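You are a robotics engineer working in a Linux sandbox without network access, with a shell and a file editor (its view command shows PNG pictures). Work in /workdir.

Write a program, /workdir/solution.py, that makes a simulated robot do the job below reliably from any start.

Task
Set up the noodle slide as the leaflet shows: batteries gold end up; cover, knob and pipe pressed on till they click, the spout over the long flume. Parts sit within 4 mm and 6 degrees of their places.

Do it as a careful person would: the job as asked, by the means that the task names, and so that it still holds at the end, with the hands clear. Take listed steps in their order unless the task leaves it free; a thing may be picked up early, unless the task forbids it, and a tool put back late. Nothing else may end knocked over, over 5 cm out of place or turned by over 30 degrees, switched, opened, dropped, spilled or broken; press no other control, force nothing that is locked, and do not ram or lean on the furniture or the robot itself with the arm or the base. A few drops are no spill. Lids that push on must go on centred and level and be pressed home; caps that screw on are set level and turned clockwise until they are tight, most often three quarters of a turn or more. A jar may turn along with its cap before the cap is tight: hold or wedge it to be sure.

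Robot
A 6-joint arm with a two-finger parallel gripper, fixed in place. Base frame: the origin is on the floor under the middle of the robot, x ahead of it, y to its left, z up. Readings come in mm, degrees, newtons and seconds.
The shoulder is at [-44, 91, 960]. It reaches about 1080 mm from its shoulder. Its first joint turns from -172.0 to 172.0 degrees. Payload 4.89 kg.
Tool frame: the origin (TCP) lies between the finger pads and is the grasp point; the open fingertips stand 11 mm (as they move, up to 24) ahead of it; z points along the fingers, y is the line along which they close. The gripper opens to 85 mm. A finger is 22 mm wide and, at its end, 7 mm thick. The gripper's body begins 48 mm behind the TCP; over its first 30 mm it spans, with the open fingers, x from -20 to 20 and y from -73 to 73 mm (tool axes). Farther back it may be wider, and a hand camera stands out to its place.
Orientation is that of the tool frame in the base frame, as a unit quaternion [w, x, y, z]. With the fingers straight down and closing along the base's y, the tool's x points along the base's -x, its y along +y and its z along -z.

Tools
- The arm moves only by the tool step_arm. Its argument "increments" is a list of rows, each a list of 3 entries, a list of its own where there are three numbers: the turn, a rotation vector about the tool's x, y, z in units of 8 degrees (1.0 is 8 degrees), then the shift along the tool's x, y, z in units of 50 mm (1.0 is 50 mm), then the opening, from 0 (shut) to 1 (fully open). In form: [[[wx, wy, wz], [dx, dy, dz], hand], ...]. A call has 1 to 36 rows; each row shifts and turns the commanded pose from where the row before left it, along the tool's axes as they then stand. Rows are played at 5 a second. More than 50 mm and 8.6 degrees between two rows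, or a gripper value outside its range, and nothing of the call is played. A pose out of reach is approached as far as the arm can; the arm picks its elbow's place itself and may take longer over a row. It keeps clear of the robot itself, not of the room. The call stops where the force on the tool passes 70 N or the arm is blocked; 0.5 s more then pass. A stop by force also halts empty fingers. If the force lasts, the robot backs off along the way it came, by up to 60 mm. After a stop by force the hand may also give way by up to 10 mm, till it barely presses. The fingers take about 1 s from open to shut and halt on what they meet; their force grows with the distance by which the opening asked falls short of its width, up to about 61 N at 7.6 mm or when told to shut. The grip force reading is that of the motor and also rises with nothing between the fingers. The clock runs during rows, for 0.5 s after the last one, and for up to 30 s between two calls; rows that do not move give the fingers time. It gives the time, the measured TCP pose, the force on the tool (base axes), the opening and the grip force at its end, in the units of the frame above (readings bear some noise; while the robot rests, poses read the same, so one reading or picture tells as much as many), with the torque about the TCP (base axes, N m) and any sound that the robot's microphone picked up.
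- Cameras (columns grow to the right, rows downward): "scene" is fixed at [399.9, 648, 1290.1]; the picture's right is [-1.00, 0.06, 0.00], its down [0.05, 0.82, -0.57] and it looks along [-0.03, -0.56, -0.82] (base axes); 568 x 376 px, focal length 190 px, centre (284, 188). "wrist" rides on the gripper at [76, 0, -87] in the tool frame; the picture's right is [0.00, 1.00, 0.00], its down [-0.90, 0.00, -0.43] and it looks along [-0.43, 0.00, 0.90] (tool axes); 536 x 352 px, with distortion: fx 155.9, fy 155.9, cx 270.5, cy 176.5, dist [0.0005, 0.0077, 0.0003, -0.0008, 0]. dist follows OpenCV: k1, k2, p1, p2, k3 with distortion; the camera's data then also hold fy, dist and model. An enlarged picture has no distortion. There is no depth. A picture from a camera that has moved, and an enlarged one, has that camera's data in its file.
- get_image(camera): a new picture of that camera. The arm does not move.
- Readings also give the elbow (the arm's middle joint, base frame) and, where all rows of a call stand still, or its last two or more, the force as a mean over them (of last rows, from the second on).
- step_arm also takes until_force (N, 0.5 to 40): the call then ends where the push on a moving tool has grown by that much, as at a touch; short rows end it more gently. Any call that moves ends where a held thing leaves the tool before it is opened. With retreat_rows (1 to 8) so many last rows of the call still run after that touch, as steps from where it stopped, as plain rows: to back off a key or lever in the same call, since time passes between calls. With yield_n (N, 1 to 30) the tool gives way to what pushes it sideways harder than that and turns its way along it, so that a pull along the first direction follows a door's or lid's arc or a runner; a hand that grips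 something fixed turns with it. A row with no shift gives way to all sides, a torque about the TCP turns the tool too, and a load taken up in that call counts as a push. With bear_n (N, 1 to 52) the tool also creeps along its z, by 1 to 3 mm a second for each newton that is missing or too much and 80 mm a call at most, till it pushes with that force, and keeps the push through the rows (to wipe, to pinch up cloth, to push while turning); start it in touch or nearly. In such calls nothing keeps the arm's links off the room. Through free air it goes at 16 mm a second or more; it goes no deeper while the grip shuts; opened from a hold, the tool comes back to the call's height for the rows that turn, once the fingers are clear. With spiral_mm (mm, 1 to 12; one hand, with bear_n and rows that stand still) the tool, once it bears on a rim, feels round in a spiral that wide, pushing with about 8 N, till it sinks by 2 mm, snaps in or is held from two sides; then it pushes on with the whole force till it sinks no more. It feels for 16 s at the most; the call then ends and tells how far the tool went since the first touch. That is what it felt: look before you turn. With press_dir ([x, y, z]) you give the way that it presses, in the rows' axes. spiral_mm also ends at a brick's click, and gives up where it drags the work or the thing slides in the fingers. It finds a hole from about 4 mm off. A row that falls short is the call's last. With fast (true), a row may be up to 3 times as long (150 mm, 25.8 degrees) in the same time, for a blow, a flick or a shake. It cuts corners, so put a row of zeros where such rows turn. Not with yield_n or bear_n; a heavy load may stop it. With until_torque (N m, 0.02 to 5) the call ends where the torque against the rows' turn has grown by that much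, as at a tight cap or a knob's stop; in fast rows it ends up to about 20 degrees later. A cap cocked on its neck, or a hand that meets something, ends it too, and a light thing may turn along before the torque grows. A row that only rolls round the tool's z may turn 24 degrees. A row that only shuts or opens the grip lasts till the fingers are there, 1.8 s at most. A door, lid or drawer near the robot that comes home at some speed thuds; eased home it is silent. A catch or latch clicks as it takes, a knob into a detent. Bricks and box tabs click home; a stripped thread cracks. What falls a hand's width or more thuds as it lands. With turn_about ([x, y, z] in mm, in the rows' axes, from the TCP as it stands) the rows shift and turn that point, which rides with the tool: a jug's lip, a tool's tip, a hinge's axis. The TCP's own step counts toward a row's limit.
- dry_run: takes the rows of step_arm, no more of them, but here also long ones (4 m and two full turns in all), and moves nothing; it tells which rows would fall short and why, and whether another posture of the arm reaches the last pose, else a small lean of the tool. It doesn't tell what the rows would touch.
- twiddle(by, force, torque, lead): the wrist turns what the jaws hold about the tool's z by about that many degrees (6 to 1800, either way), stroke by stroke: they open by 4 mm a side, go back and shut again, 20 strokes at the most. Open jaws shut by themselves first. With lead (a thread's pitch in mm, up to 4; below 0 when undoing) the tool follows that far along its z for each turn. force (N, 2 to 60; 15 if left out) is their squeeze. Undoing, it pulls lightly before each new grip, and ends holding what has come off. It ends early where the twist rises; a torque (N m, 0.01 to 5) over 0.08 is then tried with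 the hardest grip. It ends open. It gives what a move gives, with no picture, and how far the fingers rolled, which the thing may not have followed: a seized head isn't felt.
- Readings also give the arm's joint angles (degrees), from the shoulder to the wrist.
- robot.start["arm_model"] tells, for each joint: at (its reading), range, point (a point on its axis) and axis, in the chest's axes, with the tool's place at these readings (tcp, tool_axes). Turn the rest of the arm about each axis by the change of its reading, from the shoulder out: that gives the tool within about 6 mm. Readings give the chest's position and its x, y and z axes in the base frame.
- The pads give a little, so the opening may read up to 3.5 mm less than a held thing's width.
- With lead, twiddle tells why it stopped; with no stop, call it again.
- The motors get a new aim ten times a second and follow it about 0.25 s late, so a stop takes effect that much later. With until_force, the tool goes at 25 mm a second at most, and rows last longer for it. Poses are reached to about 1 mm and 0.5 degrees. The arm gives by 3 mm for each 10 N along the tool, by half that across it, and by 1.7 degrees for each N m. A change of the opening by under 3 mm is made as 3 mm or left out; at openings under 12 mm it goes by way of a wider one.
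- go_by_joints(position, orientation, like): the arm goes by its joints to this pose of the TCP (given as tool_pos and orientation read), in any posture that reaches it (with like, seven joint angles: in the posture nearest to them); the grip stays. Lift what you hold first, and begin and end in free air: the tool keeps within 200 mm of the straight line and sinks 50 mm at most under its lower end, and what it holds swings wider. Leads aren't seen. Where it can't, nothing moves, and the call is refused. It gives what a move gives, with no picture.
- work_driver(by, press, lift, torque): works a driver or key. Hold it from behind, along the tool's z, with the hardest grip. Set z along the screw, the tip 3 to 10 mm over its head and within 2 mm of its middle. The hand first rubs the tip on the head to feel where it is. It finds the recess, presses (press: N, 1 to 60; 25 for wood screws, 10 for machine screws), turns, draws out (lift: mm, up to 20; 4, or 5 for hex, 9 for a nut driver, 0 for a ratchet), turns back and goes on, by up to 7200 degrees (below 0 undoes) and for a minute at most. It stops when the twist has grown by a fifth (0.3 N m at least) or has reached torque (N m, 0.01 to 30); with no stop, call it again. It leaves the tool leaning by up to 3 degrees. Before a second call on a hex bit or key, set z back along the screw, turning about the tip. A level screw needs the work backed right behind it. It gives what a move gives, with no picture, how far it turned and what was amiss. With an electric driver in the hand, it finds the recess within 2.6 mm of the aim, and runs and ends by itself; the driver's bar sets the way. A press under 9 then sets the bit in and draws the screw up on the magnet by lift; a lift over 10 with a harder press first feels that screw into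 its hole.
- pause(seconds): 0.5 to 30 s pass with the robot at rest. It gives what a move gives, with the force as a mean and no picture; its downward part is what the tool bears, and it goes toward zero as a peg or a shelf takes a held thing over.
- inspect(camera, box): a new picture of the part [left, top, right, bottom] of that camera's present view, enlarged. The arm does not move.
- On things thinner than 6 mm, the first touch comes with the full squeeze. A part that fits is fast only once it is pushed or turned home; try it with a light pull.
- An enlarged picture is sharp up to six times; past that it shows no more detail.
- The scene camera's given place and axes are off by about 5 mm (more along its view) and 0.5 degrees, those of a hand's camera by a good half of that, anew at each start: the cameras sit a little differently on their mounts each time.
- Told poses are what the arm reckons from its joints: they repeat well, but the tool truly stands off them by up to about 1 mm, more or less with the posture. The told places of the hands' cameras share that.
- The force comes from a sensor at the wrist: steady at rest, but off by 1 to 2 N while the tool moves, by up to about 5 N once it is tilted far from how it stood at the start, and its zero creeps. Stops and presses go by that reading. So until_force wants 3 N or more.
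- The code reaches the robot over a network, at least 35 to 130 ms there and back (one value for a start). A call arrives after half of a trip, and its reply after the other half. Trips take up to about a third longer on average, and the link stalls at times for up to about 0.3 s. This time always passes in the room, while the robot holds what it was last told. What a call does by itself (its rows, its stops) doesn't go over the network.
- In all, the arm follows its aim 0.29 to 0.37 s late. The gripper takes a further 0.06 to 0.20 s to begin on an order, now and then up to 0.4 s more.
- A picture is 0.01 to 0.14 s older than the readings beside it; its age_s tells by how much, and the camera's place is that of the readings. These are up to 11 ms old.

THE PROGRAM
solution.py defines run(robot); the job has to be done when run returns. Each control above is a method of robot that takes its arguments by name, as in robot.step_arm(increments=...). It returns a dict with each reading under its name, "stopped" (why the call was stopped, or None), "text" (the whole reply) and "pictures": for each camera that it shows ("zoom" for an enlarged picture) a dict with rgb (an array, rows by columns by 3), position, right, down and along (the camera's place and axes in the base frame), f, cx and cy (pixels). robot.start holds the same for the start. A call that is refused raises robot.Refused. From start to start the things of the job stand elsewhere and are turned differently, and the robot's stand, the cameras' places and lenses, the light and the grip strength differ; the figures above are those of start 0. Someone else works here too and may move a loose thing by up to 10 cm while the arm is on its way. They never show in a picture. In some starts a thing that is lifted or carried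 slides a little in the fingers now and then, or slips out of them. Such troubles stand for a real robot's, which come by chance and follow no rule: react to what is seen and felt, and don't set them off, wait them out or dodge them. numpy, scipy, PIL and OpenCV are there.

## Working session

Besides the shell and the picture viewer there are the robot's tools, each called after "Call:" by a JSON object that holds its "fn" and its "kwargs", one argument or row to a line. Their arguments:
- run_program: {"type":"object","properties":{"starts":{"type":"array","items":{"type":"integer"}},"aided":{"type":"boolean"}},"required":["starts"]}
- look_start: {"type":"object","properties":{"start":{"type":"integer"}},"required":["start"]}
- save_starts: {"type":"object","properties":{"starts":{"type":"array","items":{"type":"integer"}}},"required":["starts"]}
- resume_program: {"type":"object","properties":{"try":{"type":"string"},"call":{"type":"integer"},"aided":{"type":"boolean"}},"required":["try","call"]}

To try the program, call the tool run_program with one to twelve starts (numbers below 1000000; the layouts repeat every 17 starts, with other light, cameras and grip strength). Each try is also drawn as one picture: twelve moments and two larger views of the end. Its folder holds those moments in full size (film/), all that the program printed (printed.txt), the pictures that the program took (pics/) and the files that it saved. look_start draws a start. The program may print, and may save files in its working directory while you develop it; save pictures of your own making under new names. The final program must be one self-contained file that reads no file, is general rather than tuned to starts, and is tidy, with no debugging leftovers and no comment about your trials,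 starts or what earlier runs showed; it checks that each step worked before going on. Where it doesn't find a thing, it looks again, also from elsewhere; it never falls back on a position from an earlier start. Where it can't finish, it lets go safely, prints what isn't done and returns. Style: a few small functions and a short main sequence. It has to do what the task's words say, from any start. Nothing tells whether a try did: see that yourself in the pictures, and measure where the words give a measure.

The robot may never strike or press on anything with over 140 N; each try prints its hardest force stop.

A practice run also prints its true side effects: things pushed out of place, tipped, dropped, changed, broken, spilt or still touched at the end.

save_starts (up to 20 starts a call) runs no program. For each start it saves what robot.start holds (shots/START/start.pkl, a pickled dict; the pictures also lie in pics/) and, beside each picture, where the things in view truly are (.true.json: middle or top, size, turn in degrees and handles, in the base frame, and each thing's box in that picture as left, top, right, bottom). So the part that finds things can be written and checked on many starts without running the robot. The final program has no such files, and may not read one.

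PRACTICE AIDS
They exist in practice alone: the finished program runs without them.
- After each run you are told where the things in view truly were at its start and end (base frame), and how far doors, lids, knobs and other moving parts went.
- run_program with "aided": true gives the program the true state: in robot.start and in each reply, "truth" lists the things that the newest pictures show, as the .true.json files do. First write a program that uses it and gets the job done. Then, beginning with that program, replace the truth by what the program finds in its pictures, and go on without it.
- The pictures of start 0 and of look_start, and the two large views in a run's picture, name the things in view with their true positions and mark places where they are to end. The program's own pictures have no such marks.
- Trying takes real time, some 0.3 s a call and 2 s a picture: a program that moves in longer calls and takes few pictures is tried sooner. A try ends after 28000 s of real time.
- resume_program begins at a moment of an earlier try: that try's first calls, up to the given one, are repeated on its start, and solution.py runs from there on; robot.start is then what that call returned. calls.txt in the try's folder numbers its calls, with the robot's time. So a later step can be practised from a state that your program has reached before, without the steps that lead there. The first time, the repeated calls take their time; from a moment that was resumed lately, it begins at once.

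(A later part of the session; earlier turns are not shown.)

```bash
cd /workdir && cat dev/p4_vision.py dev/p5_search.py
```

```text
# ---------------------------------------------------------------- pictures

def ramp(x, zero, one):
    return np.clip((x - zero) / (one - zero), 0, 1)


def colour_chances(rgb, cast):
    """For each pixel, how well it suits each colour, from 0 to 1. Glare may hide gold or lime."""
    clipped = ramp(rgb.max(2), 235, 255)
    hue, sat, value = cv2.split(cv2.cvtColor(rgb / 255 / cast ** (1 - clipped[..., None]), cv2.COLOR_RGB2HSV))

    def hued(low, high, soft, pale):
        off = abs(wrapped(hue - (low + high) / 2)) - (high - low) / 2
        return ramp(off, soft, 0) * ramp(sat, pale, pale + .12) * ramp(value, .03, .08)

    plain, glare = ramp(sat, .32, .2), ramp(value, .76, .88) * ramp(sat, .3, .2) * .5
    gold = hued(43 - 7 * ramp(sat, .3, .5), 56 + 5 * clipped, 5, .1)
    lime = hued(63 - 4 * clipped, 82, 6, .12)
    return np.stack([plain, plain * ramp(value, .2, .55), hued(-10, 9, 4, .28), np.maximum(gold, glare),
                     np.maximum(lime, glare * .6), hued(90, 130, 10, .15), hued(215, 260, 20, .14), hued(14, 30, 6, .1)])


def colour_cast(rgb):
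    """The tint of the picture's grey and white things."""
    pixels = rgb.reshape(-1, 3).astype(np.float32)
    top = pixels.max(1)
    plain = pixels[(pixels.min(1) > .75 * top) & (top > 80) & (top < 245)]
    return np.median(plain / plain.mean(1, keepdims=True), 0) if len(plain) > 1000 else np.ones(3, np.float32)


class View:
    """An enlarged picture of the hand's camera, with the hand as it stood."""

    def __init__(self, picture, tool, opening, mount, cast):
        self.rgb = cv2.GaussianBlur(picture["rgb"].astype(np.float32), (0, 0), .7)
        self.colours = colour_chances(self.rgb, cast)
        self.focal, self.centre = picture["f"], np.array([picture["cx"], picture["cy"]]) - .5
        self.size = np.array(self.rgb.shape[1::-1])
        axes = np.array([picture["right"], picture["down"], picture["along"]]).T
        self.told = pose(picture["position"], Rotation.from_matrix(axes).as_rotvec(degrees=True))
        self.camera = self.told @ mount
        self.tool = tool
        fingers = Shape([block(GREY, *box.T) for box in finger_boxes(opening)])
        self.fingers = apply(tool, fingers.corners)[fingers.faces]
        self.free = np.ones(self.rgb.shape[:2], np.float32)
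        for box in box_corners(finger_boxes(opening)):
            cv2.fillConvexPoly(self.free, cv2.convexHull(self.project(apply(tool, box))[0].astype(np.int32)), 0)

    def project(self, points):
        local = apply(inverse(self.camera), points)
        depth = np.maximum(local[..., 2], 1)
        return local[..., :2] / depth[..., None] * self.focal + self.centre, depth

    def shows(self, pixels, margin=0):
        return ((pixels >= margin) & (pixels <= self.size - 1 - margin)).all(-1)

    def scale(self, point):
        """Pixels to a mm at this point."""
        return self.focal / self.project(point)[1]

    def on_plane(self, image, corner, counts, grain):
        """An image of this view as it falls on a plane; rows run along the corner's x and columns along its y."""
        lens = np.array([[self.focal, 0, self.centre[0]], [0, self.focal, self.centre[1]], [0, 0, 1]])
        warp = lens @ (inverse(self.camera) @ corner)[:3, [1, 0, 3]] * (grain, grain, 1)
        return cv2.warpPerspective(image, warp, (counts[1], counts[0]), flags=cv2.INTER_LINEAR | cv2.WARP_INVERSE_MAP)


def sample(image, pixels):
    """The image's values at these pixels; 0 outside it."""
    flat = np.asarray(pixels, np.float32).reshape(-1, 2)
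    grid = np.pad(flat, ((0, -len(flat) % 256 or 256), (0, 0))).reshape(-1, 256, 2)
    values = cv2.remap(image, grid, None, cv2.INTER_LINEAR).reshape(-1, *image.shape[2:])
    return values[:len(flat)].reshape(*pixels.shape[:-1], *image.shape[2:])


# ---------------------------------------------------------------- fitting a model to the edges in pictures

def cross2(a, b):
    return a[..., 0] * b[..., 1] - a[..., 1] * b[..., 0]


def hidden(view, points, triangles):
    """Which of the points lie behind one of the triangles."""
    if not len(points):
        return np.zeros(0, bool)
    pixels, depth = view.project(points)
    corners, away = view.project(triangles)
    area = cross2(corners[:, 1] - corners[:, 0], corners[:, 2] - corners[:, 0])
    near = (area < -.05) & (away.min(1) > 5) & (away.min(1) < depth.max())
    near &= (corners.max(1) > pixels.min(0)).all(1) & (corners.min(1) < pixels.max(0)).all(1)
    a, b = corners[near][:, [1, 2, 0]], corners[near][:, [2, 0, 1]]
    lines = np.stack([a[..., 1] - b[..., 1], b[..., 0] - a[..., 0], cross2(a, b)]) / area[near, None]
    spots = np.c_[pixels, np.ones(len(pixels))].astype(np.float32)
    share = [spots @ lines[..., k].astype(np.float32) for k in range(3)]
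    nearness = spots @ (lines / away[near]).sum(2).astype(np.float32)
    covered = np.minimum(np.minimum(share[0], share[1]), share[2]) >= 0
    return (covered & (nearness > 1 / np.maximum(depth[:, None] - .8, .1))).any(1)


@dataclass
class Outline:
    """Points on the lines that a model shows in a view."""
    points: np.ndarray
    normals: np.ndarray
    colours: np.ndarray
    is_border: np.ndarray
    spacing: float


def outline(shape, T, view, screens, count=220):
    """The model's visible lines, with the points in the model's frame. Screens are triangles that may hide it."""
    corners = apply(T, shape.corners)
    pixels = view.project(corners)[0]
    faces = pixels[shape.faces]
    facing = cross2(faces[:, 1] - faces[:, 0], faces[:, 2] - faces[:, 0]) < 0
    ends, sides, crease = shape.edges
    border = (facing[sides[:, 0]] != facing[sides[:, 1]]) | (sides[:, 0] == sides[:, 1]) & facing[sides[:, 0]]
    drawn = np.flatnonzero(border | crease & facing[sides].any(1))
    inside = np.clip(pixels, 0, view.size)
    spans = length(inside[ends[drawn, 1]] - inside[ends[drawn, 0]])
    spans = np.where(spans > 0, length(pixels[ends[drawn, 1]] - pixels[ends[drawn, 0]]), 0).clip(1e-6, 1500)
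    spacing = max(3, spans.sum() / count)
    marks = np.arange(1, spans.sum(), spacing)
    which = np.searchsorted(np.cumsum(spans), marks)
    share, edge = ((np.cumsum(spans)[which] - marks) / spans[which])[:, None], drawn[which]
    points = shape.corners[ends[edge, 0]] * share + shape.corners[ends[edge, 1]] * (1 - share)
    seen = view.shows(view.project(apply(T, points))[0], 4)
    seen[seen] = ~hidden(view, apply(T, points[seen]), np.r_[corners[shape.faces], view.fingers, screens])
    points, edge = points[seen], edge[seen]
    along = pixels[ends[edge, 1]] - pixels[ends[edge, 0]]
    face = np.where(facing[sides[edge, 0]], sides[edge, 0], sides[edge, 1])
    normals = along[:, ::-1] * (1, -1) / length(along)[:, None]
    normals *= np.where(((pixels[ends[edge, 0]] - faces[face].mean(1)) * normals).sum(1) < 0, -1, 1)[:, None]
    return Outline(points, normals, shape.face_colours[face], border[edge], spacing)


def nearest_edges(view, lines, pixels, reach):
    """For each outline point: how far along its normal the picture has a fitting edge, and how sure that is."""
    steps = np.arange(-int(reach) - 3, int(reach) + 3.1, .5)
    probes = pixels[:, None] + steps[:, None] * lines.normals[:, None]
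    aside = (lines.normals[:, ::-1] * (1.5, -1.5))[:, None]
    profile = sum(sample(view.rgb, probes + k * aside) for k in (-1, 0, 1)) / 3
    slope = length(profile[:, 2:] - profile[:, :-2]) / (profile.max((1, 2))[:, None] + 60) * 230
    own = np.zeros(probes.shape[:2])
    for colour in np.unique(lines.colours):
        own[lines.colours == colour] = sample(view.colours[colour], probes[lines.colours == colour])
    before, peak, after = slope[:, 2:-4], slope[:, 3:-3], slope[:, 4:-2]
    within, beyond = own[:, :-8], own[:, 8:]
    suits = (.1 + .9 * within) * np.where(lines.is_border[:, None], 1 - .6 * beyond, .6)
    sure = ramp(peak, 1.5, 8) * (peak >= before) * (peak >= after) * view.shows(probes[:, 4:-4], 2)
    best = np.argmax(sure * suits * peak ** .25 * np.exp(-(steps[4:-4] / reach) ** 2), 1)
    row = np.arange(len(pixels))
    a, b, c = before[row, best], peak[row, best], after[row, best]
    offset = steps[4:-4][best] + np.clip((a - c) / np.minimum(a - 2 * b + c, -1e-6), -1, 1) / 4
    return offset, sure[row, best] * (.2 + .8 * ramp(within[row, best], 0, .65))


def edge_terms(shape, T, view, lines, reach):
    """The gaps between outline and edges in mm, their weights, and how they change with the model's pose and the
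    camera's. The model turns about its middle."""
    points = apply(T, lines.points)
    pixels, depth = view.project(points)
    scale = view.focal / depth
    offset, weight = nearest_edges(view, lines, pixels, max(2, reach * scale.mean()))
    across = np.c_[lines.normals, -((pixels - view.centre) * lines.normals).sum(1) / view.focal]
    pull = across @ view.camera[:3, :3].T
    by_model = np.c_[pull, np.radians(np.cross(points - apply(T, shape.middle), pull))]
    by_camera = -np.c_[across, np.radians(np.cross(apply(inverse(view.camera), points), across))]
    return offset / scale, weight, np.c_[by_model, by_camera], 1 / scale


NO_SCREENS = np.zeros((0, 3, 3))
FREE, LEVEL, STANDING = (20, 20, 20, 20, 20, 20), (30, 30, 30, .01, .01, 20), (20, 20, .01, .01, .01, 20)


def fit(shape, T, views, screens, reach=6, slack=FREE, axes=np.eye(3), calibrate=False):
    """Moves the model onto the edges in the views. Slack tells how far it's expected to shift along the axes and
    to turn about them. With calibrate, the camera's place on the hand is adjusted as well."""
    start = T
    spread = np.r_[slack, np.array([8, 8, 8, 1, 1, 1]) * (1 if calibrate else 1e-6)]
    frames = block_diag(axes, axes, np.eye(6))
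    stiffness = frames @ np.diag(spread ** -2) @ frames.T
    for turn, span in enumerate(np.geomspace(reach, .8, 4 + int(reach / 1.5))):
        if turn % 2 == 0:
            outlines = [(view, outline(shape, T, view, screens)) for view in views]
        terms = [edge_terms(shape, T, view, lines, span) for view, lines in outlines if len(lines.points)]
        if not terms:
            break
        gap, weight, change, grain = (np.concatenate(column) for column in zip(*terms))
        gone = np.r_[apply(T, shape.middle) - apply(start, shape.middle), turn_of(T @ inverse(start)), np.zeros(6)]
        step = np.zeros(12)
        for _ in range(5):
            trust = weight / (1 + ((gap - change @ step) / (.25 * span + .3 * grain)) ** 2) / (.6 + 2 * grain) ** 2
            step = np.linalg.solve(change.T @ (change * trust[:, None]) + stiffness,
                                   change.T @ (trust * gap) - stiffness @ gone)
        T = shifted(turned(T, step[3:6], apply(T, shape.middle)), step[:3])
        for view in views if calibrate else ():
            view.camera = view.camera @ pose(step[6:9], step[9:])
    return T


@dataclass
class Match:
    """How well a model suits the views at a pose: the length of its visible lines and the share of them that lies on
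    edges, its visible area and the share of that which has the right colour."""
    pose: np.ndarray
    lines: float
    on_edges: float
    area: float
    in_colour: float

    @property
    def worth(self):
        return self.lines * (self.on_edges - .4) + self.area * (self.in_colour - .6) / 8

    @property
    def share(self):
        return self.on_edges * ramp(self.in_colour, .2, .62)


def colour_terms(shape, T, view, screens):
    """The model's visible area, and how much of that has the right colour."""
    middles, areas, colours = shape.patches
    points = apply(T, middles)
    toward = view.camera[:3, 3] - points
    seen = (areas @ T[:3, :3].T * toward).sum(1) / length(toward)
    pixels = view.project(points)[0]
    shown = (seen > 0) & view.shows(pixels)
    shown[shown] = ~hidden(view, points[shown], np.r_[apply(T, shape.corners)[shape.faces], view.fingers, screens])
    column, row = pixels[shown].round().astype(int).T
    return seen[shown].sum(), seen[shown] @ view.colours[colours[shown], row, column]


def match(shape, T, views, screens):
    sums = np.full(4, 1e-6)
    for view in views:
        lines = outline(shape, T, view, screens)
        if len(lines.points):
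            gap, weight, _, grain = edge_terms(shape, T, view, lines, 1)
            spans = lines.spacing * grain * np.where(lines.is_border, 1, .35)
            found = spans @ (weight * ramp(abs(gap), .5 + 1.6 * grain, .3 + .7 * grain))
            sums += spans.sum(), found, *colour_terms(shape, T, view, screens)
    count = max(len(views), 1)
    return Match(T, sums[0] / count, sums[1] / (sums[0] + 1), sums[2] / count, sums[3] / (sums[2] + 1))


def fitted(shape, T, views, screens, *options):
    return match(shape, fit(shape, T, views, screens, *options), views, screens)


# ---------------------------------------------------------------- searching

GRAIN = 5.


def match_flat(views, image_of, around, reach, pattern, half, yaws, grain):
    """Where a pattern, given as a function of x and y, suits the level plane through a point: for each yaw the best
    score and pose, best first."""
    corner, counts = pose(around - (reach + half, reach + half, 0)), [int(2 * (reach + half) / grain)] * 2
    seen = sum(view.on_plane(np.dstack([image_of(view) * view.free, view.free]), corner, counts, grain) for view in views)
    image = seen[..., 0] / (seen[..., 1] + .01)
    steps = np.arange(-half, half + .1, grain)
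    patch = np.stack(np.meshgrid(steps, steps, [0.], indexing="ij"), -1)[:, :, 0]
    found = []
    for yaw in yaws:
        template = pattern(*apply(spin(-yaw), patch)[..., :2].transpose(2, 0, 1)).astype(np.float32)
        scores = cv2.matchTemplate(image, template / template.clip(0).sum(), cv2.TM_CCORR)
        at = np.array(np.unravel_index(scores.argmax(), scores.shape)) * grain - reach
        found.append((scores.max(), pose(around + (*at, 0)) @ spin(yaw)))
    return sorted(found, key=lambda entry: -entry[0])


def ring_pattern(x, y):
    rings = [(BASIN_RING, 49), (CUP_RINGS[0], 26), (CUP_RINGS[1], 26)]
    off = np.min([abs(np.hypot(x - cx, y - cy) - radius) for (cx, cy), radius in rings], 0)
    return np.exp(-(off / 4) ** 2) - np.exp(-(off / 12) ** 2) / 3


def board_pattern(x, y):
    outside = np.maximum(abs(x) - 440, abs(y) - 165)
    return -np.sign(outside) * (abs(outside) < 25)


def search_base(views, around, reach):
    """Poses at which the base's three white rings suit the views, best first."""
    found = [entry for rise in (0, -20, 20)
             for entry in match_flat(views, lambda view: view.rgb.min(2) / 255, around + UP * (20 + rise), reach,
                                     ring_pattern, 200, range(0, 360, 3), 2.5)[:3]]
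    return [shifted(T, (0, 0, -19.6)) for _, T in sorted(found, key=lambda entry: -entry[0])]


def search_board(views, base):
    """The pose of the board under the base, with its y pointing away from the robot."""
    _, T = match_flat(views, lambda view: view.colours[WOOD], base[:3, 3], 300, board_pattern, 500,
                      range(-130, -50, 2), 5)[0]
    return T


@cache
def attitudes(kind):
    """For each way in which a part may lie: the turn, points of each of its colours and points beside it, all
    taken from its middle, and the height of that middle over what it rests on."""
    skins = [Shape([p for p in kind.shape.pieces if p.colour == colour]).skin for colour in kind.colours]
    middle, some = kind.shape.skin.mean(0), np.random.default_rng(0).permutation
    found = []
    for tilt, roll in kind.lies:
        lie = pitch(tilt) @ spin(roll)
        skin = apply(lie, kind.shape.skin - middle)
        footprint = np.ones((80, 80), bool)
        footprint[tuple(np.round(skin[:, :2] / 4 + 40).astype(int).T)] = False
        away = ndimage.distance_transform_edt(footprint) * 4
        beside = (np.argwhere((away > 6) & (away < 12)) - 40) * 4
        beside = beside[np.argsort(heading(beside.T))[np.arange(42) * len(beside) // 42]]
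        beside = np.c_[beside, np.full(42, np.quantile(skin[:, 2], .7))]
        own = [apply(lie, some(points)[:60 // len(skins)] - middle) for points in skins]
        turns = 1 if kind.spins == ANY_TURN and tilt % 180 == 0 else int(np.clip(kind.shape.radius / 2.5, 18, 45))
        for yaw in np.arange(turns) * 360 / turns:
            found.append((spin(yaw) @ lie @ pose(-middle), [apply(spin(yaw), points) for points in own],
                          apply(spin(yaw), beside), -np.quantile(skin[:, 2], .15), tilt > 0))
    return found


def colour_shares(views, colours, corner, counts, known):
    """For each colour and each cell of a grid: the share of the views that show this colour there. What the known
    triangles cover isn't counted."""
    total = np.zeros((*counts, len(colours) + 1), np.float32)
    for view in views:
        free = np.ones_like(view.free)
        for triangle in view.project(known)[0].round().astype(np.int32):
            cv2.fillConvexPoly(free, triangle, 0)
        free = cv2.erode(free, np.ones((5, 5))) * view.free
        brightness = view.rgb.min(2) / 255 if colours == (WHITE,) else 1
        image = np.dstack([*(view.colours[list(colours)] * brightness * free), free])
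        for layer in range(counts[2]):
            total[:, :, layer] += view.on_plane(image, corner @ pose(UP * layer * GRAIN), counts, GRAIN)
    return np.moveaxis(total[..., :-1] / np.maximum(total[..., -1:] + .3, 2), -1, 0)


def guesses(kind, views, corner, size, known, count=8):
    """Poses in a box on the table at which a part's colours stand out, on the whole or against every side."""
    pad = int(kind.shape.radius / GRAIN) + 8
    shares = colour_shares(views, kind.colours, corner, (np.array(size) / GRAIN).astype(int), known)
    shares = np.pad(shares, [(0, 0), (pad, pad), (pad, pad), (pad, pad)])
    either = shares.sum(0)
    strides = np.array([either.shape[1] * either.shape[2], either.shape[2], 1])
    nearby = ndimage.uniform_filter(either, 3)
    cells = np.random.default_rng(0).permutation(np.argwhere(nearby > .45 * nearby.max()))
    heights, found = (cells[:, 2] - pad) * GRAIN, ([], [])

    def at(grid, anchors, points):
        return grid.ravel()[(anchors @ strides)[:, None] + np.round(points / GRAIN).astype(int) @ strides]

    for turn, own, beside, height, is_tipped in attitudes(kind):
        anchors = cells[(heights > height - 3) & (heights < height + 60)][:6000]
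        inside = sum(at(grid, anchors, points).mean(1) for grid, points in zip(shares, own)) / len(own)
        inside -= .02 * is_tipped + .004 * np.maximum((anchors[:, 2] - pad) * GRAIN - height - 28, 0)
        sides = at(either, anchors, beside).reshape(-1, 6, 7).mean(2)
        for score, entries in zip((inside - sides.mean(1), inside - sides.max(1)), found):
            entries += [(score[best], corner @ shifted(turn, (anchors[best] - pad) * GRAIN))
                        for best in np.argsort(-score)[:30]]
    return [T for entries in found if entries for T in distinct(kind.shape, entries, count)]


def distinct(shape, entries, count):
    """Of the (score, pose) entries, the best poses that differ clearly from each other."""
    scores, poses = map(np.array, zip(*entries))
    marks = poses[:, :3] @ np.c_[shape.skin[::len(shape.skin) // 8], np.ones(len(shape.skin))[::len(shape.skin) // 8]].T
    left, chosen = scores > scores.max() - .4, []
    while left.any() and len(chosen) < count:
        best = np.flatnonzero(left)[scores[left].argmax()]
        chosen.append(poses[best])
        left &= np.linalg.norm(marks - marks[best], axis=1).mean(1) > 10 + .15 * shape.radius
    return chosen


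def look_alikes(kind, T):
    """Other poses at which a part shows much the same outline."""
    shape, middle = kind.shape, apply(T, kind.shape.middle)
    if kind.spins == ANY_TURN:
        lies = [spin(heading(T[:3, 2]) + turn) @ pitch(90) for turn in range(0, 360, 30)] + [DOWN]
        return [pose(middle) @ lie @ pose(-shape.middle) for lie in lies]
    axis, core = T[:3, np.ptp(shape.corners, axis=0).argmax()], apply(T, shape.pieces[0].corners.mean(0))
    return [*(turned(T, axis * angle, core) for angle in range(30, 360, 30)), turned(T, UP * 180, middle),
            shifted(T, axis * 4.5), shifted(T, axis * -4.5)]


def best_views(views, point, count=4):
    """The views that show a point largest."""
    showing = [view for view in views if sample(view.free, view.project(point)[0][None])[0] > .5]
    return sorted(showing, key=lambda view: -view.scale(point))[:count]
```

```bash
cd /workdir && cat dev/p7_look.py; cat dev/z_debug.py; cat dev/off.py; cat dev/mk.sh
```

```text
# ---------------------------------------------------------------- looking

SURE, NEW_FIND = .38, .45
SIGHT = pitch(8) @ DOWN @ pose(-CAMERA[:3, 3])
CLOSE_LOOKS = [(-60, 55), (0, 85), (60, 55)]


def ray(azimuth, slope):
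    return (spin(azimuth) @ pitch(slope))[:3, 0]


def sighting(point, direction, distance, yaw):
    """The tool's pose at which the camera looks along a direction at a point, past the fingers."""
    return pose(point - direction * distance, turn_onto(-UP, direction)) @ spin(yaw) @ SIGHT


def viewpoint(room, point, wanted, roll, distance, taken):
    """The free pose from which the camera sees the point most nearly as wanted, and otherwise than before."""
    directions = [wanted] + [ray(azimuth, slope) for azimuth in range(0, 360, 20) for slope in (80, 68, 56, 44)]
    directions = [d for d in directions if all(angle_between(d, point - view.camera[:3, 3]) > 20 for view in taken)]
    options = [(angle_between(d, wanted) / 10 + 4 * abs(far - 1) + abs(yaw) / 40, d, distance * far, roll + yaw)
               for d, far, yaw in product(directions, (1, .8, 1.25, 1.6), (0, -40, 40))]
    for _, direction, far, yaw in sorted(options, key=lambda option: option[0]):
        tool = sighting(point, direction, far, yaw)
        if reachable(tool) and room.hand_clearance(tool, FULL_OPENING) > 25:
            return tool
    raise Trouble("no place to look from")


def look(room, point, half, looks, distance, rolls=repeat(0)):
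    """Views of a point, one for each (azimuth, slope) of the looks."""
    views = []
    room.arm.asked = FULL_OPENING
    for (azimuth, slope), roll in zip(looks, rolls):
        room.travel(viewpoint(room, point, ray(azimuth, slope), roll, distance, views))
        views.append(room.arm.view(point, half))
    return views


def varied(looks, attempt):
    """The looks as they are at first, and from other sides at later attempts."""
    return [(azimuth + (0, 35, -35)[attempt % 3], slope - 8 * (attempt % 2)) for azimuth, slope in looks]


def spot_base(room):
    """Finds the base from high above, and takes the board to lie under it."""
    arm = room.arm
    for ahead, aside in [(600, 200), (600, -100), (600, 450), (750, 200), (480, 200)]:
        around = np.array([ahead, aside, 745.])
        high = within_reach(sighting(around, ray(0, 78), 500, 0))
        arm.move(within_reach(shifted(arm.tool, UP * max(0, high[2, 3] - arm.tool[2, 3]))), high)
        views = [arm.view(around, 330)]
        best = max((fitted(BASE, T, views, NO_SCREENS, 8, LEVEL) for T in search_base(views, around, 350)),
                   key=lambda found: found.worth)
        if best.share > SURE:
            room.base, room.board = best.pose, pose(best.pose[:3, 3]) @ spin(-90)
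            return views
    raise Trouble("the base isn't to be seen")


def calibrate(room):
    """Measures the base, and with it how the camera truly sits on the hand."""
    views = spot_base(room)
    for attempt in range(3):
        looks = varied([(0, 45), (70, 55), (150, 75), (0, 85), (-120, 75), (-70, 55), (-10, 65)], attempt)
        views += look(room, room.base[:3, 3] + UP * 20, 150, looks, 340, (0, 50, 110, 0, -110, -50, 0))
        for reach in (12, 3):
            room.base = fit(BASE, room.base, views, NO_SCREENS, reach, LEVEL, calibrate=True)
        if match(BASE, room.base, views, NO_SCREENS).share > .55:
            room.arm.mount = inverse(views[0].told) @ views[0].camera
            return
        views = spot_base(room)
    raise Trouble("the base can't be measured")


def survey(room, attempt):
    """Views of the whole board, which is measured in them."""
    views = []
    for station, along in enumerate((440, 220, 0, -220, -460)):
        looks = varied([(0, 88), (0, 58)], attempt)[::(-1) ** station]
        views += look(room, apply(room.board, (along, -25, 10)), 240, looks, 430)
    board = fitted(BOARD, search_board(views, room.base), views, room.screens(), 8, STANDING)
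    if board.share > SURE:
        room.board = board.pose
    return views


def upright(room, T):
    """The nearest pose at which a part stands on the board or, beside that, on the table."""
    x, y, z = apply(inverse(room.board), T[:3, 3])
    rise = -z - BOARD_THICKNESS * (abs(x) > 440 or abs(y) > 165)
    return shifted(turned(T, turn_onto(T[:3, 2], UP), T[:3, 3]), UP * rise)


def is_standing(room, shape, T):
    return tilt_of(T) < 400 / shape.radius and abs(upright(room, T)[2, 3] - T[2, 3]) < 4.5


def settled(room, part, T, views, screens, reach):
    """The match near a pose, at which the part can rest: standing if it nearly does, a flume on both its feet."""
    shape, views = part.kind.shape, best_views(views, apply(T, part.kind.shape.middle))
    if shape in (SHORT_FLUME, LONG_FLUME) and tilt_of(T) < 35:
        T = turned(T, T[:3, 0] * -heading(T[2, 2:0:-1]), apply(T, UP * 48))
        T = fit(shape, T, views, screens, reach, (20, 20, 20, .01, 20, 20), T[:3, :3])
    else:
        T = fit(shape, T, views, screens, reach)
    if is_standing(room, shape, T):
        return fitted(shape, upright(room, T), views, screens, 3, STANDING)
    return match(shape, T, views, screens)


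def best_match(room, part, views, box, expected=()):
    """The best match for a part within a box of the board's frame, or None. Standing upright is likeliest."""
    kind, screens = part.kind, room.screens(part)
    others = KDTree(np.vstack([apply(T, shape.skin) for shape, T in room.things(part)]))

    def worth(found):
        is_taken = (others.query(apply(found.pose, kind.shape.skin[::7]))[0] < 2.5).mean() > .35
        return found.worth + .05 * found.lines * is_standing(room, kind.shape, found.pose) - 1e4 * is_taken

    known = room.screens(part, kind.colours)
    starts = [*expected, *guesses(kind, views, room.board @ pose(box[0]), box[1] - box[0], known)]
    starts += [fit(kind.shape, upright(room, T), best_views(views, T[:3, 3]), screens, 10, STANDING)
               for T in starts if tilt_of(T) < 10]
    best = max((settled(room, part, T, views, screens, 8) for T in starts), key=worth, default=None)
    for _ in range(3):
        if best is None or kind.spins == ANY_TURN and is_standing(room, kind.shape, best.pose):
            break
        rival = max((settled(room, part, T, views, screens, 5) for T in look_alikes(kind, best.pose)), key=worth)
        if worth(rival) < worth(best) + .01 * best.lines:
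            break
        best = rival
    return best if best and best.share > NEW_FIND and worth(best) > 0 else None


def box_round(room, point, half):
    x, y, _ = apply(inverse(room.board), point)
    return np.array([(x - half, y - half, -BOARD_THICKNESS), (x + half, y + half, 220)])


def find_lost(room):
    """Looks for the lost parts, near their traces and over the whole board in turn."""
    for attempt in range(6):
        if not room.lost:
            return
        trace = room.lost[0].trace
        if attempt % 2 == 0 and trace is not None:
            around = np.r_[trace[:2], room.board[2, 3] + 25]
            views, box = look(room, around, 180, varied(CLOSE_LOOKS, attempt // 2), 380), box_round(room, around, 200)
        else:
            views, box = survey(room, attempt), PARTS_SPACE[0]
        check_others(room, views)
        for part in room.lost:
            found = best_match(room, part, views, box)
            part.pose = found and found.pose
    if room.lost:
        raise Trouble(f"the {room.lost[0].kind.name} isn't to be found")


def check_others(room, views, but=None):
    """Measures the loose parts in view again; those that aren't where they were count as lost."""
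    for part in room.parts:
        if part.pose is None or part is but or part in room.installed:
            continue
        showing = best_views(views, part.middle)
        if len(showing) > 1 and match(part.kind.shape, part.pose, showing, room.screens(part)).share < SURE:
            found = settled(room, part, part.pose, showing, room.screens(part), 6)
            if found.share > SURE:
                part.pose = found.pose
            elif found.lines > part.kind.shape.radius * 3:
                part.lose(part.middle)


def check_base(room, views):
    """Measures the base again, and searches for it if it isn't where it was. Tells whether it was."""
    found = fitted(BASE, room.base, views, room.screens(BASE), 4, (8, 8, .7, .01, .01, 3))
    if found.share > SURE:
        room.shift_base(found.pose)
    return found.share > SURE


def find_base(room):
    for attempt in range(3):
        views = look(room, room.base[:3, 3], 240, varied(CLOSE_LOOKS, attempt), 450)
        starts = [room.base, *search_base(views, room.base[:3, 3], 130)]
        best = max((fitted(BASE, T, views, NO_SCREENS, 8, LEVEL) for T in starts), key=lambda found: found.worth)
        if best.share > .3:
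            room.shift_base(best.pose)
            if check_base(room, views):
                return
    raise Trouble("the base isn't to be found")


def misfit(room, part):
    """How far a part is off its seat, in mm and in degrees."""
    error = inverse(room.base @ part.seat) @ part.pose
    twist = 0 if part.kind.spins == ANY_TURN else min(abs(wrapped(heading(error[:3, 0]) - s)) for s in part.kind.spins)
    middle = (0, 0, part.kind.shape.middle[2])
    return length(apply(error, middle) - middle), max(tilt_of(error), twist)


def is_seated(room, part):
    distance, angle = misfit(room, part)
    return distance < 3 and angle < 3.5


def locate(room, part, attempt):
    """Measures a part from close by, and checks what lies round it."""
    find_lost(room)
    shape, expected, is_on_base = part.kind.shape, part.middle, misfit(room, part)[0] < 30
    half = shape.radius + (50 if is_on_base else 100)
    views = look(room, expected, half, varied(CLOSE_LOOKS, attempt), max(280, 2.2 * half))
    if is_on_base and not check_base(room, views):
        find_base(room)
        raise Trouble("the base has been moved")
    check_others(room, views, part)
    found = fitted(shape, part.pose, views, room.screens(part), 4, (5, 5, 5, 4, 4, 4))
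    if not (is_on_base and found.share > SURE):
        found = best_match(room, part, views, box_round(room, expected, half + 10), [part.pose])
    if found is None:
        part.lose(expected)
    else:
        part.pose = found.pose
    if room.lost or length(part.middle - expected) > 30:
        raise Trouble(f"the {[*room.lost, part][0].kind.name} isn't where it was")


def review(room):
    """Looks the whole slide over. A part that is in plain view but not in its seat no longer counts as installed."""
    views = look(room, room.base[:3, 3] + UP * 60, 170, [(-60, 50), (0, 85), (60, 50), (0, 45)], 380)
    if not check_base(room, views):
        find_base(room)
        return review(room)
    for part in list(room.installed):
        shape, screens = part.kind.shape, room.screens(part)
        if match(shape, part.pose, views, screens).lines > 3.7 * shape.radius:
            found = fitted(shape, part.pose, views, screens, 4, (5, 5, 5, 4, 4, 4))
            part.pose = found.pose
            if found.share < SURE or not is_seated(room, part):
                room.installed.remove(part)


# ---- development logging
import pickle, time, traceback
_LOG=[]; _R={}; _SHOT=[]
def _t(): return '%4.0f'%_R.get('t',0)
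def _f(T): return None if T is None else (T[:3,3].round(1).tolist(), 'yaw %.1f tilt %.1f'%(heading(T[:3,0]),tilt_of(T)))
import re
def log(*a): _LOG.append(re.sub(r"np\.\w+\((.*?)\)|np\.|'|, None",r'\1',' '.join(map(str,(_t(),'c%d'%_R.get('n',0),*a)))))
_note=Arm.note
def note(s,rep):
    _note(s,rep); _R['t']=rep['t']; _R['n']=_R.get('n',-1)+1; _R['rep']=rep
    if rep.get('heard'): log('   heard',rep['heard'],'F',rep['force'])
    if rep.get('stopped') and 'changed by as much' not in rep['stopped']: log('   stop',rep['stopped'],rep.get('the tool went since the first touch',''))
    if 'short' in rep['text'] and 'flume' not in rep['text']: log('   TEXT',rep['text'][:200])
Arm.note=note
_view=Arm.view
def view(s,p,h):
    insp=s.robot.inspect; got={}
    class R:
        def inspect(_,**k): got['r']=insp(**k); return got['r']
    r=s.robot; s.robot=R()
    try: v=_view(s,p,h)
    finally: s.robot=r
    _R.setdefault('truth',[]).extend(got['r'].get('truth') or []); _R['n']+=1; z=dict(got['r']['pictures']['zoom']); z['rgb']=cv2.imencode('.jpg',z['rgb'],[cv2.IMWRITE_JPEG_QUALITY,97,cv2.IMWRITE_JPEG_SAMPLING_FACTOR,cv2.IMWRITE_JPEG_SAMPLING_FACTOR_444])[1]
    room=_R['room']
    z.update(T=s.tool,w=s.opening,mount=s.mount,cast=s.cast,tag=_R.get('tag'),t=_R['t'],state=(room.base,room.board,[(q.kind.name,q.pose,q.hold,q.seat,q in room.installed) for q in room.parts]))
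    _R['v']=v; v.i=len(_SHOT); _SHOT.append(z); return v
Arm.view=view
def _wrap(name,after):
    f=globals()[name]
    def g(*a,**k):
        old=_R.get('tag'); t0=time.process_time(); n0=len(_SHOT)
        if name in('locate','pick','measure_hold','deliver','survey','review','calibrate','find_lost'): _R['tag']=name+' '+(a[1].kind.name if len(a)>1 and isinstance(a[1],Part) else '')
        try: r=f(*a,**k)
        finally: _R['tag']=old
        m=after(r,*a,**k)
        if m: log(name,m,'[%.0fs v%d]'%(time.process_time()-t0,n0)); 
        return r
    globals()[name]=g
_fitted=fitted
def fitted(*a):
    r=_fitted(*a); _R['last']=r; return r
def _sh(): return 'share %.2f'%_R['last'].share
_wrap('calibrate',lambda r,room:(_f(room.base),room.arm.mount[:3,3].round(1)))
_wrap('best_match',lambda r,room,p,*a:(p.kind.name,r and (round(r.share,2),apply(r.pose,p.kind.shape.middle).round(1).tolist(),_f(r.pose)[1])))
_wrap('locate',lambda r,room,p,*a:(p.kind.name,_sh(),np.round(misfit(room,p),1).tolist()))
_wrap('pick',lambda r,room,p:(p.kind.name,_sh(),'lean %.0f slant %.0f roll %.0f w %.1f'%(lean_of(room.arm.tool),lean_of(p.hold),roll_of(room.arm.tool),room.arm.opening),_R.__setitem__('hold',p.hold)))
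_wrap('measure_hold',lambda r,room,p:(r,'share %.2f'%match(p.kind.shape,room.arm.tool@inverse(p.hold),[_R['v']],room.screens(p)).share,(inverse(_R['hold'])@p.hold)[:3,3].round(1).tolist(),turn_of(inverse(_R['hold'])@p.hold).round(1).tolist()))
_wrap('check_base',lambda r,room,v:(r,_sh(),_f(room.base)))
_wrap('lower',lambda r,room,p,goal,lead:(r,lead,((room.arm.tool@inverse(p.hold))[:3,3]-goal[:3,3]).round(1).tolist(),'lean %.0f'%lean_of(room.arm.tool)))
_wrap('review',lambda r,room:[(p.kind.name[:8],np.round(misfit(room,p),1).tolist(),p in room.installed) for p in room.parts])
_feel=Arm.feel
def feel(s,goal,*a):
    r=_feel(s,goal,*a)
    if r and (_R.get('tag') or '').startswith('deliver'): log('   touch at %.1f'%(s.tool[2,3]-goal[2,3]-6),'F',s.force.round(0).tolist())
    return r
Arm.feel=feel
_wrap('press_home',lambda r,room,p:(p.kind.name,p.has_clicked))
_wrap('deliver',lambda r,room,p,**k:None)
_print=print
def print(*a): log('!!!',*a); _print(_t(),*a)
_init=Room.__init__
def init(s,r): _R['room']=s; _init(s,r)
Room.__init__=init
_run=run
def run(robot):
    try: _run(robot)
    except Exception: log(traceback.format_exc()); _print(traceback.format_exc()[-700:])
    finally:
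        open('log.txt','w').write('\n'.join(_LOG)+'\n'); pickle.dump(_SHOT,open('views.pkl','wb')); _print('cpu %.0f, %d pictures'%(time.process_time(),len(_SHOT)))
import sys,pickle,time,glob; sys.path.insert(0,'/workdir/dev')
from util import sheet
src=''.join(open(f).read() for f in sorted(glob.glob('/workdir/dev/p[0-9]_*.py')))
open('/tmp/sol.py','w').write(src)
exec(compile(src,'/tmp/sol.py','exec'))
np.set_printoptions(suppress=True,linewidth=200)
STARTS=(0,1,2,5,6,7,8,9,10,13,14,15)
def load(i,mount=np.eye(4)):
    T,D=pickle.load(open(f'/workdir/runs/008_start{i}/data.pkl','rb'))
    V=[]; cast=colour_cast(D[0]['rgb'])
    for d in D:
        v=View(d,d['T'],d['w'],mount,cast); v.tag=d['tag']; v.raw=d['rgb']; V.append(v)
    return T,V
def draw(v,items,screens=NO_SCREENS,flip=True):
    im=(v.raw if hasattr(v,'raw') else v.rgb.clip(0,255).astype(np.uint8)).copy()
    for s,T in items:
        for p in v.project(apply(T,outline(s,T,v,screens,900).points))[0]: im[int(round(p[1])),int(round(p[0]))]=(255,0,255)
    return im[::-1,::-1] if flip else im
NAMES={'basin':'noodle basin','strainer':'noodle strainer','pipe':'spout pipe','battery':'pump battery','cup':'dipping cup','knob':'flow knob','cover':'battery cover'}
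def layout(i):
    import re
    txt=open('/workdir/layouts.txt').read().split('== ')[i%17+1].split('\n')[1:]; out=[]
    for l in txt:
        m=re.match(r'\s+([a-z ]+) (\[.*?\]) (\[.*?\]) (\S+) (\S+) ',l)
        if m: out.append(dict(name=m[1],centre=eval(m[2]),yaw=float(m[4]),tilt=float(m[5])))
    return out
def terr(kind,T,TT):
    c=apply(T,kind.shape.middle); t=min([t for t in TT if t['name']==NAMES.get(kind.name,kind.name)],key=lambda t:length(c-t['centre']))
    return length(c-t['centre']),tilt_of(T)-t['tilt'],t
def shots(run):
    D=pickle.load(open(glob.glob(f'/workdir/runs/{run}*/views.pkl')[0],'rb')); return D
def mkview(d,mount=None):
    d=dict(d); d['rgb']=cv2.imdecode(d['rgb'],1); v=View(d,d['T'],d['w'],d['mount'] if mount is None else mount,d['cast']); v.raw=d['rgb']; v.tag=d['tag']; return v
def mkroom(d):
    r=Room.__new__(Room); r.base,r.board,P=d['state']; r.parts=[]; r.installed=[]
    for n,T,h,s,i in P:
        p=Part(KINDS[n],T,h,None,s); r.parts.append(p)
        if i: r.installed.append(p)
    r.arm=Arm.__new__(Arm); r.arm.tool=d['T']; r.arm.opening=r.arm.asked=d['w']; return r
def show(D,idx,state=None,cols=3,size=(536,352),out='/workdir/v.png'):
    ims=[]
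    for i in idx:
        r=mkroom(D[min(i+1,len(D)-1) if state is None else state]); it=[x for x in r.things()]
        if r.held and D[i]['tag'] and D[i]['tag'].startswith(('meas','deli')): it.append((r.held.kind.shape,D[i]['T']@inverse(r.held.hold)))
        v=mkview(D[i]); sc=np.vstack([NO_SCREENS]+[apply(T,s.corners)[s.faces] for s,T in it])
        im=np.ascontiguousarray(draw(v,it,sc)); cv2.putText(im,f"{i} {D[i]['tag']}",(3,14),0,.5,(255,0,0),1); ims.append(im)
    sheet(ims,cols,out,size)
def truthpose(kind,t,roll=0):
    off={'short flume':13.4,'long flume':12.5,'pipe':17.75}.get(kind.name,0)
    h={'battery':25,'pipe':75}.get(kind.name,kind.shape.middle[2])
    R=spin(t['yaw']); return shifted(R,np.array(t['centre'])-apply(R,(off,0,h)))
def crop(v,im,p,half,size=400):
    c=v.project(p)[0]; h=half*v.scale(p); k=size/(2*h)
    M=np.array([[-k,0,size/2+k*c[0]],[0,-k,size/2+k*c[1]]])
    return cv2.warpAffine(im,M,(size,size),flags=cv2.INTER_CUBIC),M
def detail(v,shape,T,screens=NO_SCREENS,size=400,marks=True,label=''):
    im,M=crop(v,v.raw,apply(T,shape.middle),shape.radius*1.25,size)
    L=outline(shape,T,v,screens)
    if len(L.points) and marks:
        gap,w,_,g=edge_terms(shape,T,v,L,1); ok=w*ramp(abs(gap),.5+1.2*g,.3+.5*g)
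        for p,o in zip(v.project(apply(T,L.points))[0],ok):
            q=M@np.r_[p,1]; cv2.circle(im,(int(round(q[0])),int(round(q[1]))),1,(255,0,255) if o<.33 else (255,160,0) if o<.66 else (0,255,255),-1)
    cv2.putText(im,label,(3,14),0,.5,(255,0,0),1)
    return im
def closeups(s):
    D=shots(f'012_start{s}'); TT=layout(s); out=[]
    for i in range(17,62,3):
        k=KINDS[D[i]['tag'][6:]]; V=[mkview(d) for d in D[i:i+3]]
        ts=[t for t in TT if t['name']==NAMES.get(k.name,k.name)]
        t=min(ts,key=lambda t:sum(length(v.project(np.array(t['centre']))[0]-v.size/2) for v in V))
        out.append((k,t,V))
    return mkroom(D[20]),out
cd /workdir; cat dev/p[0-9]_*.py > solution.py; [ "$1" = final ] || cat dev/z_debug.py >> solution.py; python3 -m py_compile solution.py && wc -l solution.py
```

```bash
cd /workdir && ls runs | tail -40; cat dev/rep.py; nproc; grep -n "pipe\|measure_hold" runs/016_start35*/log.txt | tail -30 | cut -c1-220
```

```text
012_start18
012_start19
012_start20
012_start21
012_start22
012_start23
012_start24
012_start25
012_start26
012_start27
012_start31
013_start28
014_start34
014_start35
014_start36
014_start37
014_start39
014_start40
014_start41
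014_start42
014_start43
014_start44
014_start47
014_start48
015_start35
015_start38
015_start44
015_start46
015_start47
015_start49
015_start50
015_start52
016_start35
016_start40
016_start43
016_start52
016_start56
016_start59
016_start65
016_start69
import sys,glob,re
# anomalies of a batch of runs
for d in sorted(glob.glob(f'/workdir/runs/{sys.argv[1]}*'),key=lambda d:int(d.split('start')[-1].split('_')[0])):
    L=open(d+'/log.txt').read().split('\n'); s=int(d.split('start')[-1].split('_')[0]); print('==',d.split('/')[-1],'layout',s%17,'picks',sum(' pick ' in l for l in L),'spirals',sum('sank' in l for l in L),open(d+'/printed.txt').read().split('\n')[-2][:40])
    for l in L:
        m=re.search(r'share (\d\.\d+)',l); w=l.split()
        bad='!!!' in l and 'set up' not in l or 'False' in l or 'TEXT' in l or 'None' in l or 'Error' in l or 'File' in l or (m and float(m[1])<.5) or ('heard' in l and 'snap' not in l) or ('stop ' in l and 'sank' not in l)
        if bad: print('  ',l[:int(sys.argv[2]) if len(sys.argv)>2 else 130])
2
140: 954 c407 measure_hold (True_, share 0.58, [0.4, -0.2, -0.4], [-0.1, 0.2, -0.2]) [1s v137]
145: 980 c415 measure_hold (True_, share 0.60, [0.3, -0.3, -0.6], [-0.1, 0.2, -0.3]) [0s v139]
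146: 982 c417 measure_hold (True_, share 0.69, [0.5, -0.4, -1.0], [-0.1, 0.5, -0.3]) [0s v140]
151:1008 c425 measure_hold (True_, share 0.69, [-2.6, -0.5, -7.8], [-0.1, 13.0, -0.4]) [0s v142]
152:1016 c427 measure_hold (True_, share 0.61, [-2.9, -0.3, -7.7], [-0.0, 12.9, -0.1]) [0s v143]
158:1066 c446 measure_hold (True_, share 0.99, [0.1, -0.4, 0.8], [-0.1, -0.2, -0.2]) [0s v148]
164:1100 c463 best_match (pipe, (0.96, [517.4, 529.6, 751.2], yaw -81.7 tilt 93.3)) [4s v156]
165:1100 c463 locate (pipe, share 0.96, [250.6, 93.3]) [4s v153]
166:1128 c469 pick (pipe, share 0.96, lean 33 slant 60 roll -147 w 22.0) [6s v156]
167:1139 c472 measure_hold (True_, share 0.54, [-3.9, -0.1, -6.8], [0.1, 12.0, -0.1]) [1s v157]
170:1160 c482 best_match (pipe, (0.92, [581.2, 656.9, 756.5], yaw 142.5 tilt 92.7)) [4s v161]
171:1160 c482 !!! pipe: the pipe isnt where it was
172:1176 c489 best_match (pipe, (0.94, [581.3, 656.6, 756.3], yaw 142.5 tilt 92.8)) [4s v164]
173:1176 c489 locate (pipe, share 0.94, [258.2, 127.7]) [4s v161]
174:1193 c494 pick (pipe, share 0.87, lean 6 slant 90 roll -10 w 22.0) [2s v164]
175:1204 c497 measure_hold (True_, share 0.95, [-1.1, 0.3, 1.2], [-0.0, -0.1, 0.2]) [0s v165]
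178:1229 c508 best_match (pipe, (0.95, [480.6, 537.5, 751.0], yaw -68.4 tilt 95.7)) [4s v169]
179:1229 c508 locate (pipe, share 0.92, [287.4, 95.7]) [4s v166]
180:1245 c513 pick (pipe, share 0.83, lean 51 slant 45 roll 21 w 21.6) [1s v169]
181:1256 c516 measure_hold (True_, share 0.89, [-3.1, -0.3, 0.5], [-0.4, 0.3, 0.2]) [0s v170]
184:1278 c526 best_match (pipe, (0.95, [527.0, 587.4, 818.4], yaw 161.9 tilt 0.0)) [7s v174]
185:1278 c526 locate (pipe, share 0.94, [222.9, 108.3]) [8s v171]
186:1296 c531 pick (pipe, share 0.95, lean 0 slant 0 roll 58 w 22.0) [0s v174]
187:1305 c533 measure_hold (True_, share 0.93, [0.6, -0.1, 0.5], [-0.1, 0.2, -0.1]) [0s v175]
193:1328 c545 locate (pipe, share 0.95, [1.5, 0.1]) [0s v177]
195:1364 c572 press_home (pipe, True) [0s v180]
197:1377 c578 locate (pipe, share 0.95, [0.6, 0.2]) [0s v180]
201:1411 c591 measure_hold (True_, share 0.70, [0.9, -0.7, -1.1], [-0.1, -0.9, -0.0]) [0s v187]
210:1463 c615 measure_hold (True_, share 0.62, [1.2, -1.2, -1.1], [-0.2, -0.8, 0.0]) [1s v196]
217:1498 c634 review [(basin, [6.2, 3.0], False), (strainer, [1.1, 0.1], True), (long flu, [0.7, 0.3], True), (short fl, [1.6, 1.0], True), (pipe, [1.1, 0.2], True), (tall pil, [0.6, 0.2], True), (tall pil, [0.6, 0.1], T
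```

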